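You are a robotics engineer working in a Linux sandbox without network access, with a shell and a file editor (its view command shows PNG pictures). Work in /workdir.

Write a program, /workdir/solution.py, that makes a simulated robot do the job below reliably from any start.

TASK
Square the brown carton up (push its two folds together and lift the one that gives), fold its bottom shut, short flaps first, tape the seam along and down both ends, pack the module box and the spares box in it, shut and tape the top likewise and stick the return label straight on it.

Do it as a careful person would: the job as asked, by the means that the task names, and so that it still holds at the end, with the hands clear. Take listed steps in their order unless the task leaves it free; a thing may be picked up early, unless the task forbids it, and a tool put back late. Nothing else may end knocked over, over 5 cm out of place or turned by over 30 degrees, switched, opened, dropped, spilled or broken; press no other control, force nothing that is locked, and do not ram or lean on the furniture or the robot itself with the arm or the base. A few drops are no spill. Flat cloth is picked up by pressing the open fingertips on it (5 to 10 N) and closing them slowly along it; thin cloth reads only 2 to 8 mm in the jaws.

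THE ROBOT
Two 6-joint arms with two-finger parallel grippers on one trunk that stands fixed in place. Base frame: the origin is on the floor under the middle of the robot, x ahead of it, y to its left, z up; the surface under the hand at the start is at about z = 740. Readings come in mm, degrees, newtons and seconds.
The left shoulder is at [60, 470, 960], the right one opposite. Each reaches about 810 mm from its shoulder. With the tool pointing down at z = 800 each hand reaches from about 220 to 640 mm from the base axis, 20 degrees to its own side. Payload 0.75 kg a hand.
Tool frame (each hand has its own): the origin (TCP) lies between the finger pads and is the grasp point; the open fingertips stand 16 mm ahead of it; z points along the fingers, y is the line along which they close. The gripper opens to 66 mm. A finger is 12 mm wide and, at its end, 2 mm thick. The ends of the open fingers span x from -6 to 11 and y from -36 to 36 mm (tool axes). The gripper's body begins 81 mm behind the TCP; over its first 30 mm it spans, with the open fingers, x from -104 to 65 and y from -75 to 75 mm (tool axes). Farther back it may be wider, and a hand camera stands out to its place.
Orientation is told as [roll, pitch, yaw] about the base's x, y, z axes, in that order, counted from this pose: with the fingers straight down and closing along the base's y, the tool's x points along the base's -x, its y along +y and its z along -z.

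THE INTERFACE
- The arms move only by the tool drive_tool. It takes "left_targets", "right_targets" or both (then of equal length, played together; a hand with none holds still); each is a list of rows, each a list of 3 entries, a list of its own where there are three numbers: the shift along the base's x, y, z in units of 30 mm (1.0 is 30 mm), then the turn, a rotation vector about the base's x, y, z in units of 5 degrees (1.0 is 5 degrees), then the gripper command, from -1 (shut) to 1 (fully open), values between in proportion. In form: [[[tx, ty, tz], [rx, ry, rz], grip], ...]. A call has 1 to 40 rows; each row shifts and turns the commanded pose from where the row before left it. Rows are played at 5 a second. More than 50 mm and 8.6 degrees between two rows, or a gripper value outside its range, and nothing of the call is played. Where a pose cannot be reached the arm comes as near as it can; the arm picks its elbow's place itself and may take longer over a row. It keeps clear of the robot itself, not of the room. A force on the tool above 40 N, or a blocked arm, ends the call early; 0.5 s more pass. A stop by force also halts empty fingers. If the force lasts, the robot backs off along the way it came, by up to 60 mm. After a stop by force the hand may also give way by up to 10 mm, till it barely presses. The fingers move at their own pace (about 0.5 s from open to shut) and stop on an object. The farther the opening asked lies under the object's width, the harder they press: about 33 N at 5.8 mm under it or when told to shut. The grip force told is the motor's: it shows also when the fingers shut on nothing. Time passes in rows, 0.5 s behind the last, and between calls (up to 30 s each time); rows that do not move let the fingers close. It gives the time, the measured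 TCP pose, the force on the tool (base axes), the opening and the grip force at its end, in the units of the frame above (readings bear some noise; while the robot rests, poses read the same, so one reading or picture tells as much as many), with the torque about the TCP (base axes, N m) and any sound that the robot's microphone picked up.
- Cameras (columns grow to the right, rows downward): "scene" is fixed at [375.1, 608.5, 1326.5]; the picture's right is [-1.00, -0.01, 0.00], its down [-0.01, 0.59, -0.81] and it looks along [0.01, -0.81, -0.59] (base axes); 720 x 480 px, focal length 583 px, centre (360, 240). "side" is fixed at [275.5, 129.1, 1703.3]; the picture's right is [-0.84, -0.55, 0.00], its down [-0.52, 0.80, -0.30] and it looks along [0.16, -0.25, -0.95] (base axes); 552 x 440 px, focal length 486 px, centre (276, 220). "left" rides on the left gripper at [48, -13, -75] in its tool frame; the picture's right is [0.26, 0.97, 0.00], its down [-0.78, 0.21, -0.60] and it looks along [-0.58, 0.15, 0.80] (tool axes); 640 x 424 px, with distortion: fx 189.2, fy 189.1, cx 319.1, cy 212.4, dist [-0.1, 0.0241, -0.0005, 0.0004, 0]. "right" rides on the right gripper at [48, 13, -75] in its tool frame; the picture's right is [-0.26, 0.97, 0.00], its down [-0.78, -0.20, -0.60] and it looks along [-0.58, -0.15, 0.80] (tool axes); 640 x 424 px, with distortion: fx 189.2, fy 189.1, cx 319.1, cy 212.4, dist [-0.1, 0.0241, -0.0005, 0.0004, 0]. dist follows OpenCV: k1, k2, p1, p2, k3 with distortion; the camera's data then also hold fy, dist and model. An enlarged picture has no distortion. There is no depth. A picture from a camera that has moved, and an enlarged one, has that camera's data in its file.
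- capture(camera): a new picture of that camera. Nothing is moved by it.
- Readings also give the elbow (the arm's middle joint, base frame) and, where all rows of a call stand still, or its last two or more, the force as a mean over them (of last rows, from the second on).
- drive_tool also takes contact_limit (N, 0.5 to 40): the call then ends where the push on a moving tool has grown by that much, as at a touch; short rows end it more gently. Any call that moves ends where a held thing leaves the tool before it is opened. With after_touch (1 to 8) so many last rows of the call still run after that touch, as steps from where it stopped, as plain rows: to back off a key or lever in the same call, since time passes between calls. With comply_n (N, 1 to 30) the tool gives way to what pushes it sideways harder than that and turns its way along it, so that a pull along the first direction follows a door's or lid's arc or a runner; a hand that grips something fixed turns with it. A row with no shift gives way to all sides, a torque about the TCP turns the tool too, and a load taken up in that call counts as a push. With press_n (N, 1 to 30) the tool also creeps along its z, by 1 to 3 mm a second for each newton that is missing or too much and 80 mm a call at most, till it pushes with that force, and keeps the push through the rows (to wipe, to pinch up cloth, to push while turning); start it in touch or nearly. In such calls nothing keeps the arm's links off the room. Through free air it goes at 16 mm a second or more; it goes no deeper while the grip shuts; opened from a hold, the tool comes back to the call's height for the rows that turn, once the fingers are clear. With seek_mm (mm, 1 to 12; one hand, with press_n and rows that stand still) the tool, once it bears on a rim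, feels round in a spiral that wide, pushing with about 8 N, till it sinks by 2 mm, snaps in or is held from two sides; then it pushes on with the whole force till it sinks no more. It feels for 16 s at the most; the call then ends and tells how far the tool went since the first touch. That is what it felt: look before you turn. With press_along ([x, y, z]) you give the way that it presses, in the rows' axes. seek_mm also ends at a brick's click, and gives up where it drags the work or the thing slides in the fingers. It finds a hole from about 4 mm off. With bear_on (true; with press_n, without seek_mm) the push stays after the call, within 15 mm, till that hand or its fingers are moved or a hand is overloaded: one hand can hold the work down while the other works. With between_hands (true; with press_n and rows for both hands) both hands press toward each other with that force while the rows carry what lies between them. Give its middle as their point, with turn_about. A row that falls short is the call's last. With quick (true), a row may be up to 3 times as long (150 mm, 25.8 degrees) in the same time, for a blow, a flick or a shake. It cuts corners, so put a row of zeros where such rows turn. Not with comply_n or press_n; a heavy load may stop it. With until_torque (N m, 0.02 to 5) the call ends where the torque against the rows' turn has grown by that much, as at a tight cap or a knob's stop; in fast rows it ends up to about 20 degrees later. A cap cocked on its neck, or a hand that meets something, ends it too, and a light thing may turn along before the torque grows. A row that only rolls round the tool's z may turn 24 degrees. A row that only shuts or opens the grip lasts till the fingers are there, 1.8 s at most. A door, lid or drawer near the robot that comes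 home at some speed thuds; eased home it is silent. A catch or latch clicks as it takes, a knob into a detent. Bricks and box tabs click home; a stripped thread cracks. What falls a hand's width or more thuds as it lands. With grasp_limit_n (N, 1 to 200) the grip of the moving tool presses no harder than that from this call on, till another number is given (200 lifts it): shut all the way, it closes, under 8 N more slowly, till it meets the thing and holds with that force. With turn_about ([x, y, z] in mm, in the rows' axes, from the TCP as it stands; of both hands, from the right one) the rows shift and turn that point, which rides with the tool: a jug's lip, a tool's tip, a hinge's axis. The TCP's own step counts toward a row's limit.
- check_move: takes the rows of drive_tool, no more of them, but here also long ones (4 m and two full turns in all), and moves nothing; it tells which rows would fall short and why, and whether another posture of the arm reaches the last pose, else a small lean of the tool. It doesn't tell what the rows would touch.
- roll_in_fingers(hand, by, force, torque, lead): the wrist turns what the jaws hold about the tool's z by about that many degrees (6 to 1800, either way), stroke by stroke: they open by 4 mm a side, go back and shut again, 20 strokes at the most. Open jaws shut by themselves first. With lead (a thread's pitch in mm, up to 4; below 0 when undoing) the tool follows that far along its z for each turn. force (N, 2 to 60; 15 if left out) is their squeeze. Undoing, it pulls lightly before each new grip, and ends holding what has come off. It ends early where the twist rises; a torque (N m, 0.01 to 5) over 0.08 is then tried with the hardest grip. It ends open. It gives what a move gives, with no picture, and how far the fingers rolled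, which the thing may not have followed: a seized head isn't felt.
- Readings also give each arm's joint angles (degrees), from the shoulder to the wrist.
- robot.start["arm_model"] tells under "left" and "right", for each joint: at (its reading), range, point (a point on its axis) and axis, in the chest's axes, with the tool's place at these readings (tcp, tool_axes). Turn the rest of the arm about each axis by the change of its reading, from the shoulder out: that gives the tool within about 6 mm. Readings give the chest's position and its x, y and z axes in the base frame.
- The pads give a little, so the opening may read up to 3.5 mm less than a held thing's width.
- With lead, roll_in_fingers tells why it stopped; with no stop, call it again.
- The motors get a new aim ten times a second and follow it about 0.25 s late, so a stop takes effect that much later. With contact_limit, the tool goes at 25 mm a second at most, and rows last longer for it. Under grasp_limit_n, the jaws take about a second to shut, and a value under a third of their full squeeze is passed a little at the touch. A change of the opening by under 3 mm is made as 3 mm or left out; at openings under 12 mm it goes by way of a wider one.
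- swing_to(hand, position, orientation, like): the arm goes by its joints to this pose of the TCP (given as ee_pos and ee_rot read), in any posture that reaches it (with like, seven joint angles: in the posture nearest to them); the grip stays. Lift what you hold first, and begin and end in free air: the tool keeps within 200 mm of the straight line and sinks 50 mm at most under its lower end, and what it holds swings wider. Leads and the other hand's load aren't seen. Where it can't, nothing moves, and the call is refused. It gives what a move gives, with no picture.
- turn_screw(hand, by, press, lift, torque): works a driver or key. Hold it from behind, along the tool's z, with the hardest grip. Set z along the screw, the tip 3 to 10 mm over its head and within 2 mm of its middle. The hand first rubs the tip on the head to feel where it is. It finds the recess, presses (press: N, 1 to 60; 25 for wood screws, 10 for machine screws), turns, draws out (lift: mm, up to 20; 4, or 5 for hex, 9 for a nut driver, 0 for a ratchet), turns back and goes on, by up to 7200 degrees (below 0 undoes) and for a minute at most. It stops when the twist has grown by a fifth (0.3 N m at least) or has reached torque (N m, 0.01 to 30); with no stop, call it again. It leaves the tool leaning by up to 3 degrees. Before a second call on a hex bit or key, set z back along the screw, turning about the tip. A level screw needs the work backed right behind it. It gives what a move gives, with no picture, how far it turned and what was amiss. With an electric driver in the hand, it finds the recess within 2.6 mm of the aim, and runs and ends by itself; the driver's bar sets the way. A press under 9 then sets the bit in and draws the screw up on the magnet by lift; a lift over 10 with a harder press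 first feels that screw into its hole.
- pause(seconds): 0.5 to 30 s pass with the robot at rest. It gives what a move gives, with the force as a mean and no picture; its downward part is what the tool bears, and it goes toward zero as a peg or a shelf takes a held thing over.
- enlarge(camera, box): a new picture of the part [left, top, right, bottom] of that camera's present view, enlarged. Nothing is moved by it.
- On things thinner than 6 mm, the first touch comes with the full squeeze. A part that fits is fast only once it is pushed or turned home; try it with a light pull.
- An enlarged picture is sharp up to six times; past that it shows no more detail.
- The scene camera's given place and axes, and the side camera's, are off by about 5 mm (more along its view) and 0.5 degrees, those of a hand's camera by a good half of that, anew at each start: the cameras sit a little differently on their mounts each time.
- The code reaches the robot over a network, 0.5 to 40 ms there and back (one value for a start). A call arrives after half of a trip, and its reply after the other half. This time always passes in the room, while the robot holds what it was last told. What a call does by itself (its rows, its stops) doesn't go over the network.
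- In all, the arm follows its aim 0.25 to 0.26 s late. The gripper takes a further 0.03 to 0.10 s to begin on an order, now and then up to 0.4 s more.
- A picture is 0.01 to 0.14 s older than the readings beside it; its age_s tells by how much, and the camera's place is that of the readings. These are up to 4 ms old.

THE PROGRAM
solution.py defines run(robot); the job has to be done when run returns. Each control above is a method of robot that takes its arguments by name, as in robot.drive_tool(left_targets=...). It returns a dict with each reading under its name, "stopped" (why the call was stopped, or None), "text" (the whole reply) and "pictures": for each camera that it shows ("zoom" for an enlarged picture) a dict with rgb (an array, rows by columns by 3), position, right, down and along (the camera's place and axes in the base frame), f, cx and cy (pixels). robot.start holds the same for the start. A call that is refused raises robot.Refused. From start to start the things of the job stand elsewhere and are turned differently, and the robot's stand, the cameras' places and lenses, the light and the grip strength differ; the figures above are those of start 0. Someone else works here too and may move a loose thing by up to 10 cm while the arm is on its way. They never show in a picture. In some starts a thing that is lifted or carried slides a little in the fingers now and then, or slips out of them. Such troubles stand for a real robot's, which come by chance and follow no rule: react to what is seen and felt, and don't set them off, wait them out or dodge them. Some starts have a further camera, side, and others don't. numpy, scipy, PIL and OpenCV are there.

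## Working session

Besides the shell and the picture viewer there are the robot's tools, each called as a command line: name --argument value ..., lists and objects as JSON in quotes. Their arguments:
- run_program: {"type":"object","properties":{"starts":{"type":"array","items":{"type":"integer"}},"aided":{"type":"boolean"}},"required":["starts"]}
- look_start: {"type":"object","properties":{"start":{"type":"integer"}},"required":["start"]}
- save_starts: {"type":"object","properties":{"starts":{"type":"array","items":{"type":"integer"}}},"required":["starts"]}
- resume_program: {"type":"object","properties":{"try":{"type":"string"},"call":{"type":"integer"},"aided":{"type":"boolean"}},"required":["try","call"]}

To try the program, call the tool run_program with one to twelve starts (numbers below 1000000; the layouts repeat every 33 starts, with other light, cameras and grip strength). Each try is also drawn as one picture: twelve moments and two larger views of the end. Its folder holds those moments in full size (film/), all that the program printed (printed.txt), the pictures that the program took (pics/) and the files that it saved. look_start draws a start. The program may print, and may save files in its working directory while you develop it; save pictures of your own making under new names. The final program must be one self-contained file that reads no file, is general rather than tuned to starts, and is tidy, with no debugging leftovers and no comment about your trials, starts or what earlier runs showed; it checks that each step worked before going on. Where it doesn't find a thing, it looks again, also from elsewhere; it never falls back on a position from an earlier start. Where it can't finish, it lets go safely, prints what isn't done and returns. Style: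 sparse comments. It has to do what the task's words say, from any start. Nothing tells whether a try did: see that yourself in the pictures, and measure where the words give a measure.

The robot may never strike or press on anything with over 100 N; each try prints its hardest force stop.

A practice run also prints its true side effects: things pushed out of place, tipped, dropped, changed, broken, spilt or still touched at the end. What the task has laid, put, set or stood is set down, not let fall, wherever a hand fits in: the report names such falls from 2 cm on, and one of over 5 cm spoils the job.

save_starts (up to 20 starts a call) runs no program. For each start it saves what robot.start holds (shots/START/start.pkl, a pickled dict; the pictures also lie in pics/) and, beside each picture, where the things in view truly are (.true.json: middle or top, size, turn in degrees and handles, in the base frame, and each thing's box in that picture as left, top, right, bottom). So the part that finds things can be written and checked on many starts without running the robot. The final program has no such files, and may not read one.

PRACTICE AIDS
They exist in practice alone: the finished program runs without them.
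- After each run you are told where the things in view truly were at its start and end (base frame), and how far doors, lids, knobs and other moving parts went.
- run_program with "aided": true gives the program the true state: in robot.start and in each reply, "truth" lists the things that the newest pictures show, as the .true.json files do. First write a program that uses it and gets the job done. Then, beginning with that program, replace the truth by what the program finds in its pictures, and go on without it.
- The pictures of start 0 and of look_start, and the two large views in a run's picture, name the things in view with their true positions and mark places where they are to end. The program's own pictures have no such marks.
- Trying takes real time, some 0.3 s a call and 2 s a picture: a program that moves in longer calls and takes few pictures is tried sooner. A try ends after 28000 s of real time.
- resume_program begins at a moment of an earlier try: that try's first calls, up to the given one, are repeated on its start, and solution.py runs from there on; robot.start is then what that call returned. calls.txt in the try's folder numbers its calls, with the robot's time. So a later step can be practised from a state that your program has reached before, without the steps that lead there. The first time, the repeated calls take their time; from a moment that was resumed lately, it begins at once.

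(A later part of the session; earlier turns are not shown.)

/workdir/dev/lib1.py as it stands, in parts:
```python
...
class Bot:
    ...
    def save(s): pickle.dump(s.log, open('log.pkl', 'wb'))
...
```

View /tmp/o1.png

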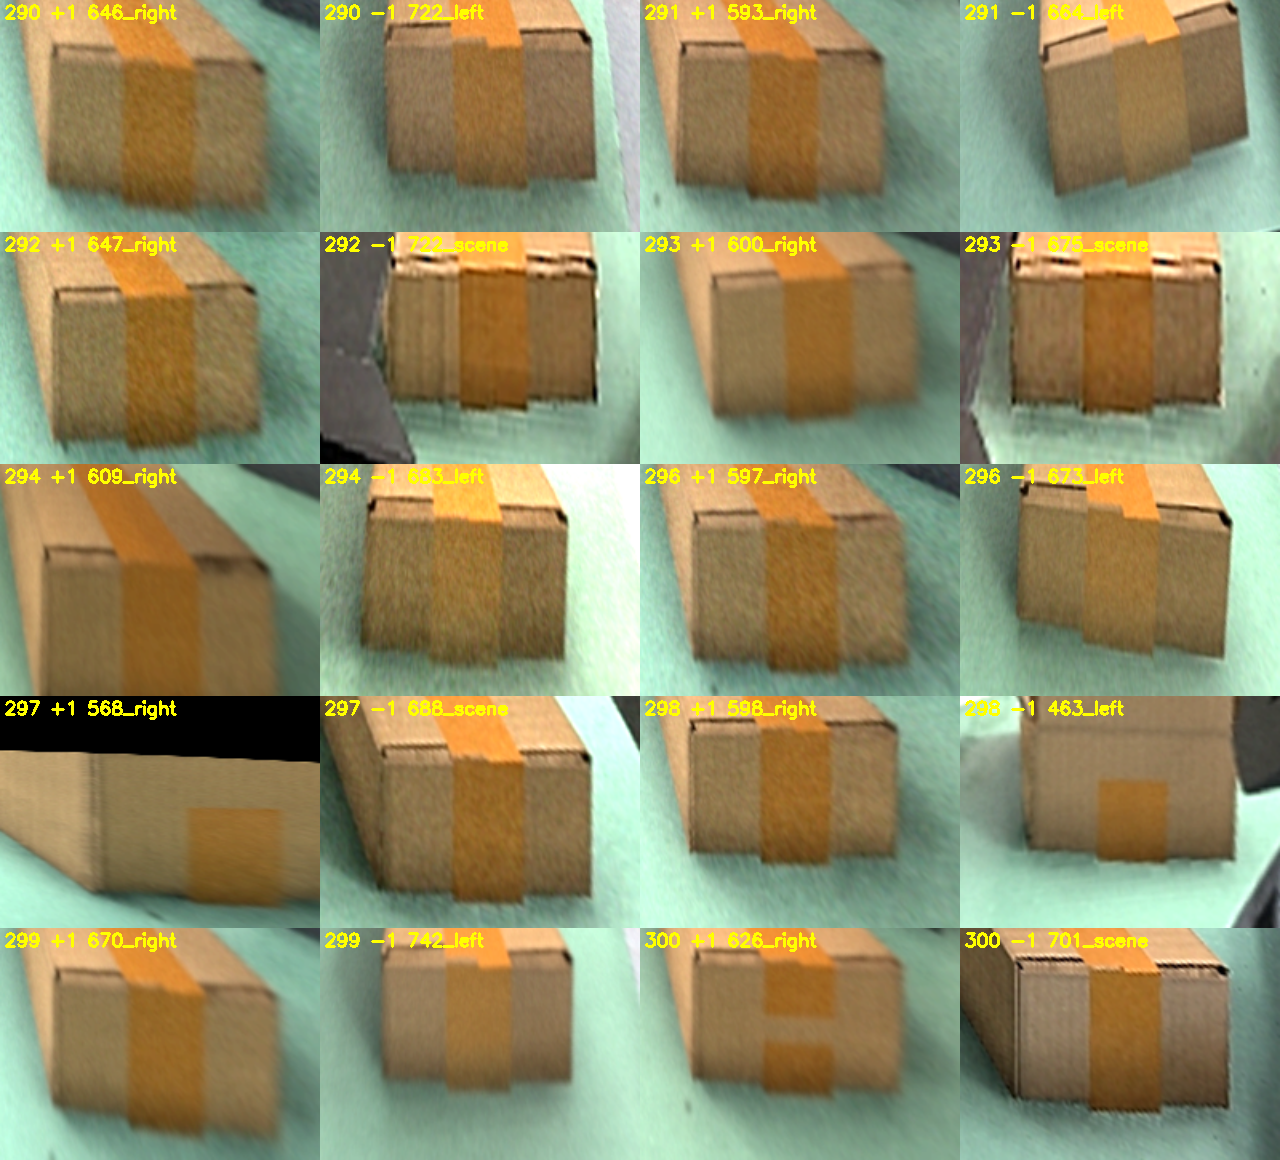

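View /workdir/runs/169_start299/film.png

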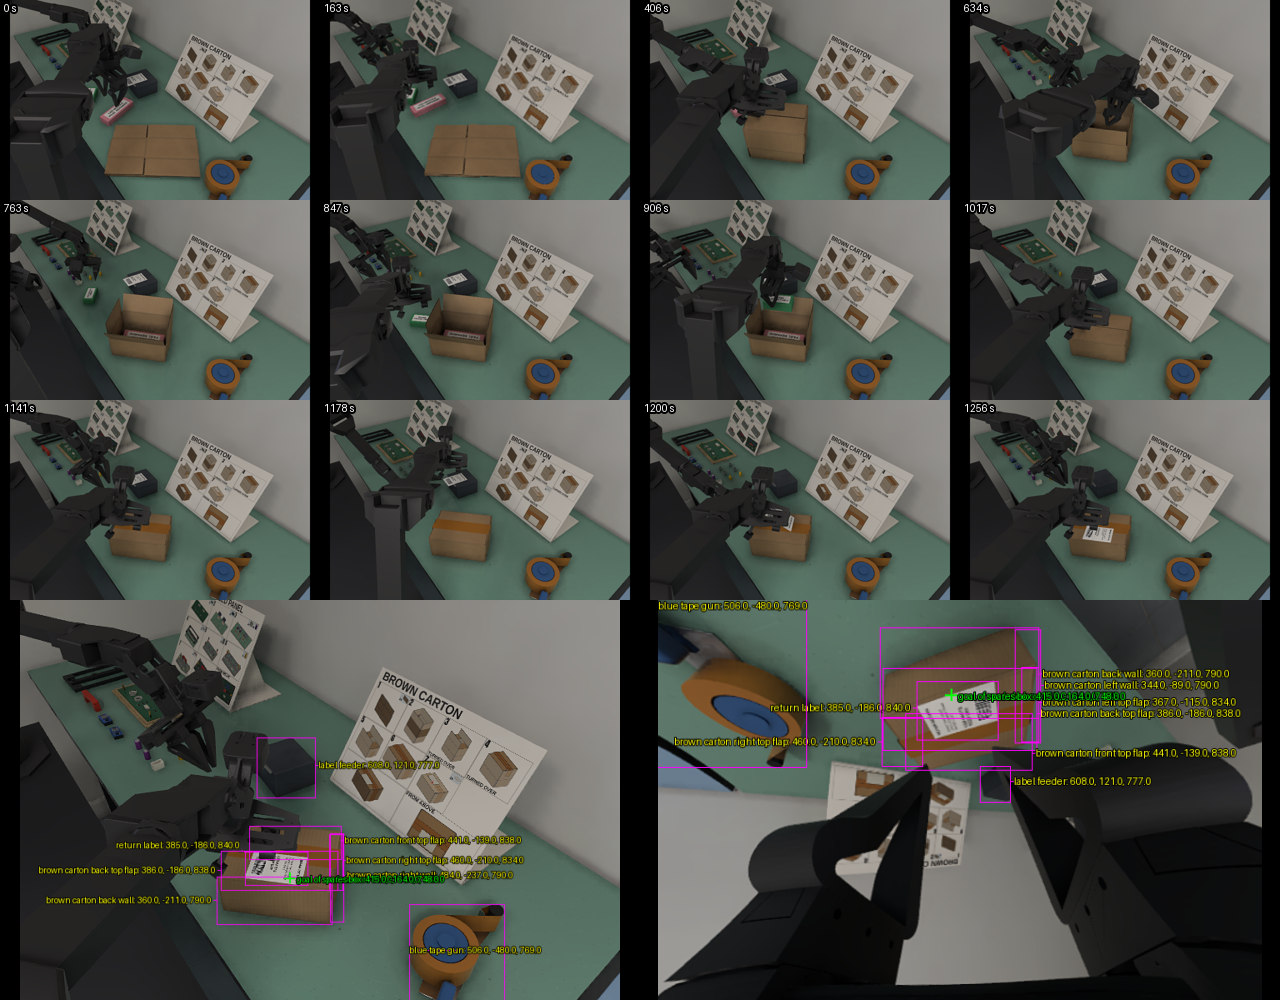

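```bash
cd /workdir; B=0.5 N=34 python3 /tmp/ends2.py 169 "297 413 -165 -47" "298 427 -169 -46"; cp /tmp/o.png /tmp/o1.png; python3 - <<'E'
import glob, numpy as np, cv2
from PIL import Image
fs=sorted(glob.glob('runs/169_start299/pics/*.png'), key=lambda f:int(f.split('/')[-1].split('_')[0]))
n=lambda f:int(f.split('/')[-1].split('_')[0])
fs=[f for f in fs if 520<n(f)<615 and 'side' not in f]
print([f.split('/')[-1] for f in fs])
fs=fs[-20:]
t=[]
for f in fs:
    im=np.ascontiguousarray(cv2.resize(np.array(Image.open(f).convert('RGB')),(360,240))); cv2.putText(im,f.split('/')[-1],(4,18),0,0.6,(255,255,0),2); t.append(im)
while len(t)%4: t.append(t[0]*0)
Image.fromarray(np.vstack([np.hstack(t[i:i+4]) for i in range(0,len(t),4)])).save('/tmp/o.png')
E
```

```text
['525_left.png', '526_right.png', '527_scene.png', '532_left.png', '533_right.png', '534_scene.png', '535_left.png', '536_right.png', '548_left.png', '549_right.png', '550_scene.png', '552_left.png', '553_right.png', '554_scene.png', '561_left.png', '562_right.png', '563_scene.png', '575_left.png', '576_right.png', '577_scene.png', '594_left.png', '595_right.png', '596_scene.png', '609_left.png', '610_right.png', '611_scene.png']
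```

View /tmp/o1.png

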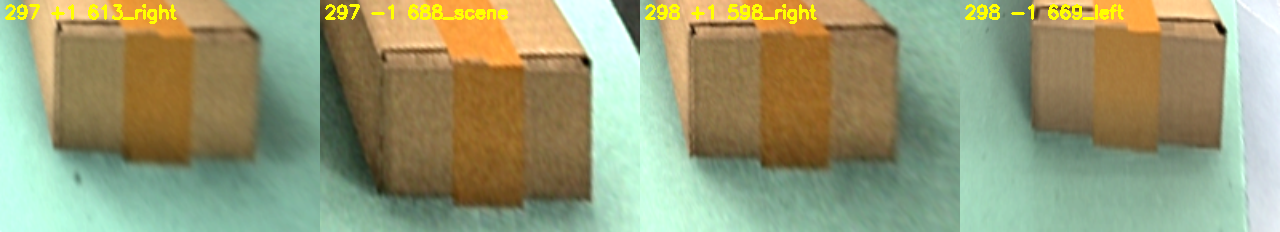

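View /tmp/o.png

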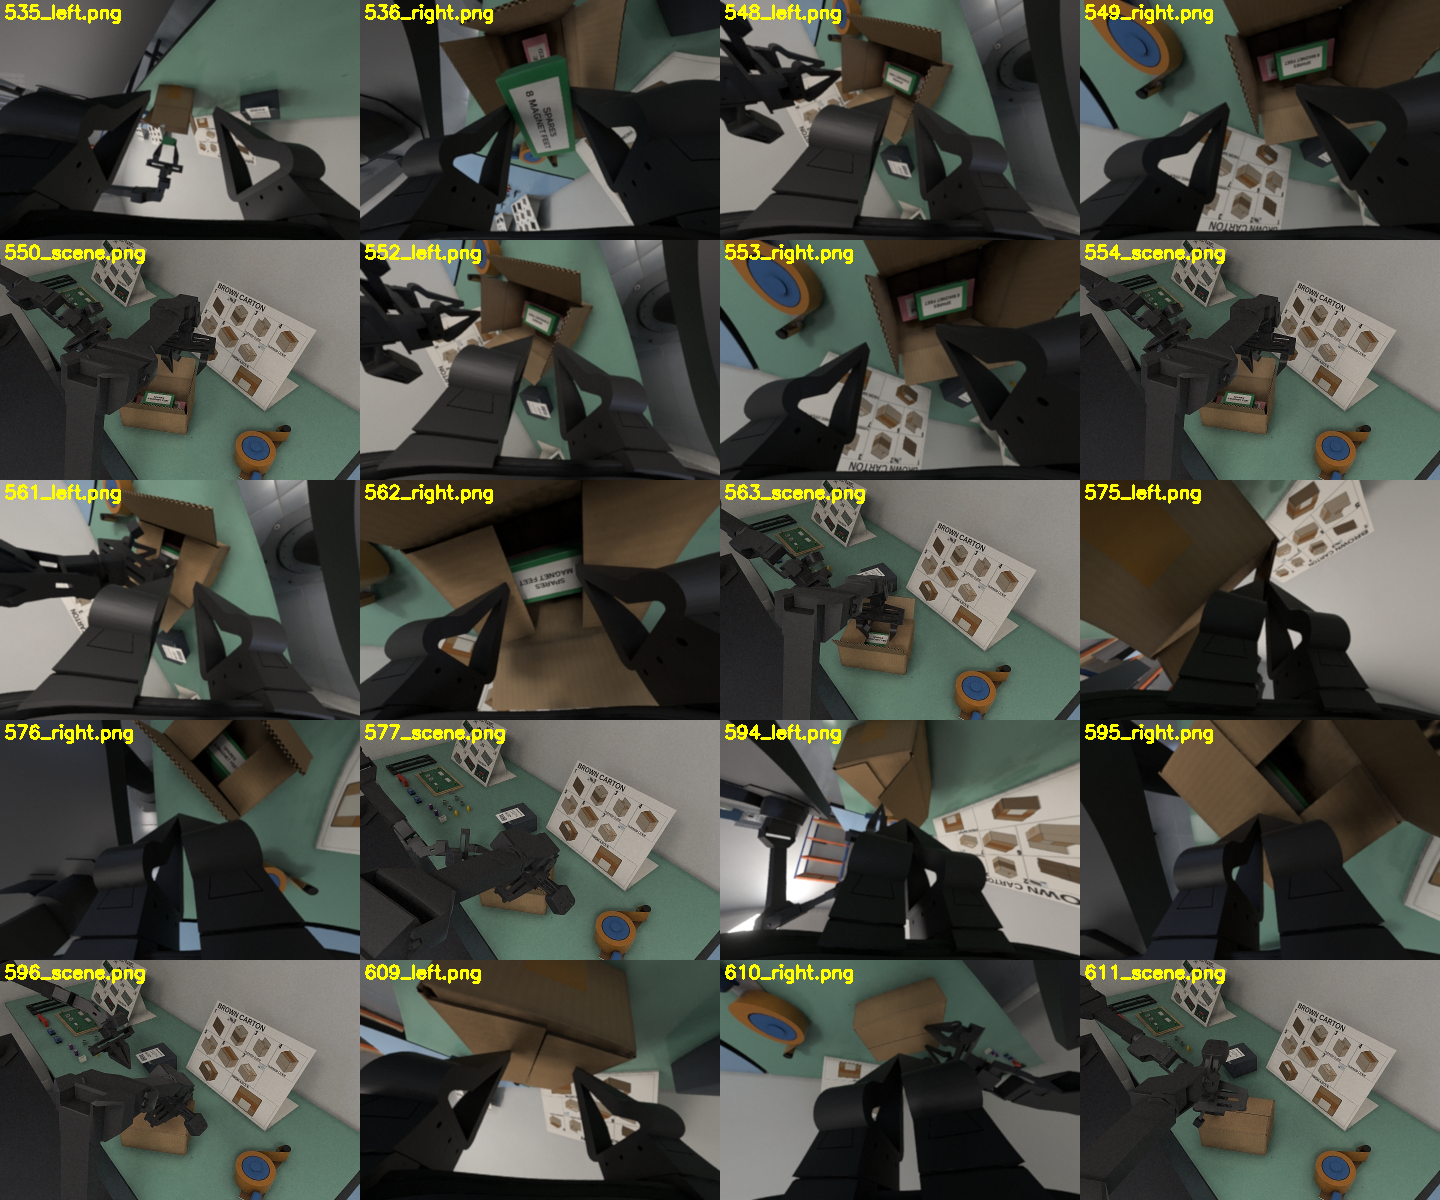

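```bash
cd /workdir; cmp solution.py keep/final_v9.py && cmp solution.py runs/169_start300/solution.py && echo "same as the one tried"; python3 -m pyflakes solution.py 2>&1 | head; grep -nE "truth|imwrite|\.save\(|open\(|pickle|debug|Debug|TODO|trial|earlier run|start [0-9]|Dev\b" solution.py; echo "-- imports/prints"; grep -nE "^(import|from) |print\(" solution.py; echo "-- comments: $(grep -c '#' solution.py)"; grep -n '#' solution.py | cut -c1-170 | head -40; head -5 runs/169_start300/calls.txt | cut -c1-200; cat runs/16[89]_start*/printed.txt
```

```text
same as the one tried
python3.13: No module named pyflakes
-- imports/prints
2:from contextlib import suppress
4:import cv2
5:import numpy as np
6:from scipy.spatial import cKDTree
7:from scipy.spatial.transform import Rotation
1241:def footprint(*clouds, below=55):
1699:        zone = Room(footprint(*clouds), [])
1702:                self.park(thing, footprint(*clouds, *later))
2183:            print('Not done: the label is not straight')
2231:                print(f'Trouble with {what}: {why}')
2235:            print('Not done:', ', '.join(what for what, _ in steps[i:]))
-- comments: 17
21:# ---------------------------------------------------------------- geometry
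73:# ---------------------------------------------------------------- kinematics
76:TRUNK = A([171.0, 829])  # x and z of its upper front edge
77:PILLAR = A([120.0, 912])  # radius and top of what bears each shoulder
78:HULL = A([[x, s * y, z, r] for s in (-1, 1) for x, y, z, r in (  # balls that enclose a hand
198:# ---------------------------------------------------------------- pictures
203:STEPS = 128  # sorted pictures are kept as whole numbers, with so many steps to 1
291:# ---------------------------------------------------------------- shapes
504:# ---------------------------------------------------------------- finding things
697:    free[0] &= free[1]  # shiny parts mirror the bench in their sides
736:# ---------------------------------------------------------------- moving the arms
983:# ---------------------------------------------------------------- the ways of the hands
1021:OVERBEND = 135  # folded card springs back, so the walls are taken well past square
1239:# ---------------------------------------------------------------- planning
1420:# ---------------------------------------------------------------- keeping track of things
1570:# ---------------------------------------------------------------- the job
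1989:        for out, top, end in ((-125, -17, -43), (-131, -26, -48)):  # close under the rim the gun may catch
1 2.8 s drive_tool
2 2.8 s capture
3 2.9 s capture
4 11.1 s drive_tool
5 11.1 s capture
Trouble with squaring the carton up: the walls do not stand square
Trouble with squaring the carton up: the module box has moved
Trouble with packing the spares box: an arm fell short of its goal
Trouble with squaring the carton up: the fingers do not get down round the module box
Trouble with packing the spares box: the spares box has moved
Trouble with packing the module box: stopped in row 6 (left hand): the held thing left the tool; the commanded pose is now the measured one
```

View /workdir/runs/169_start300/film.png

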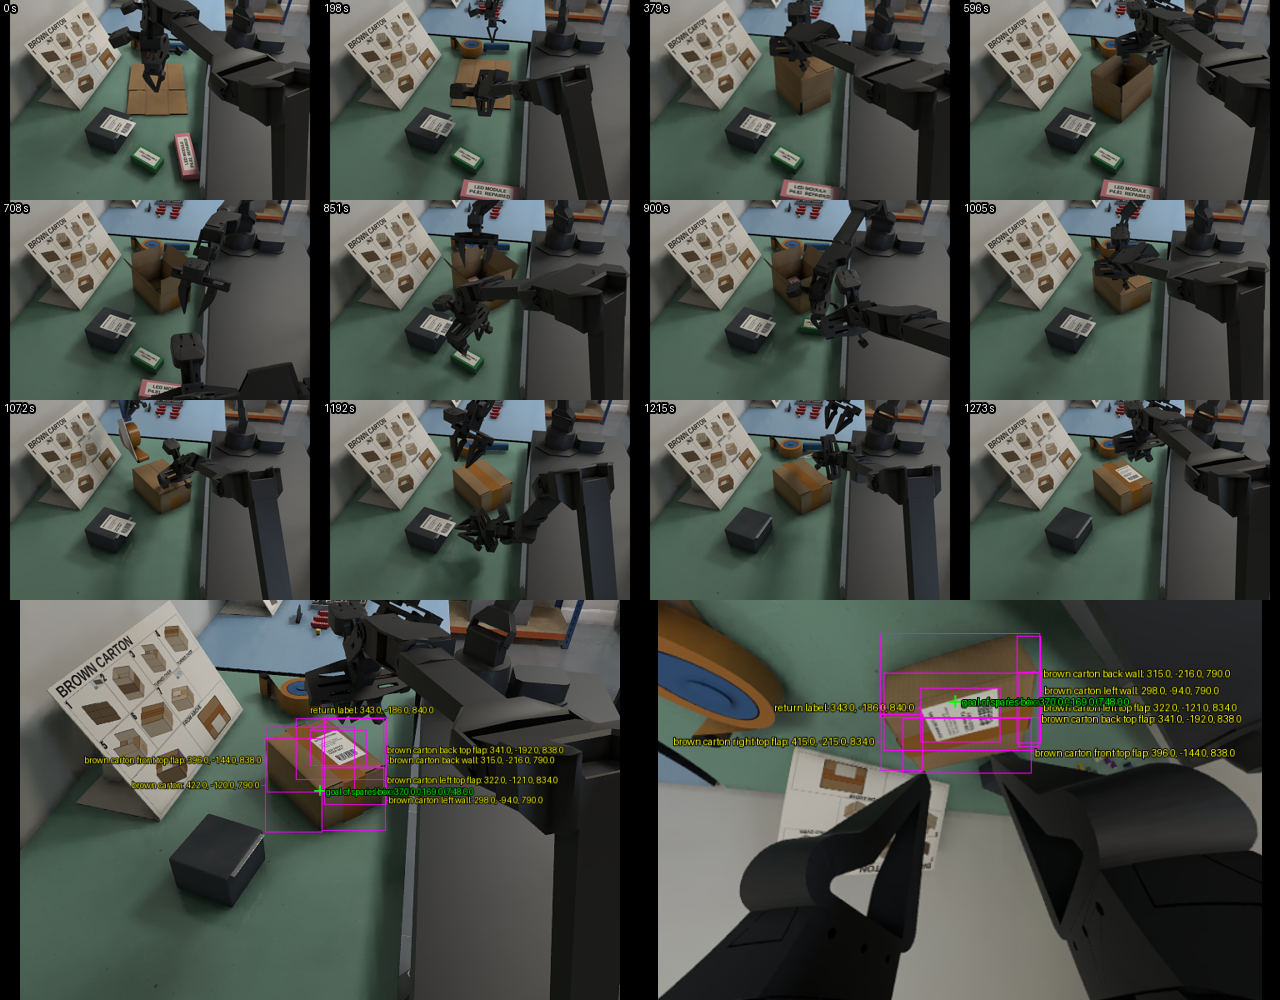

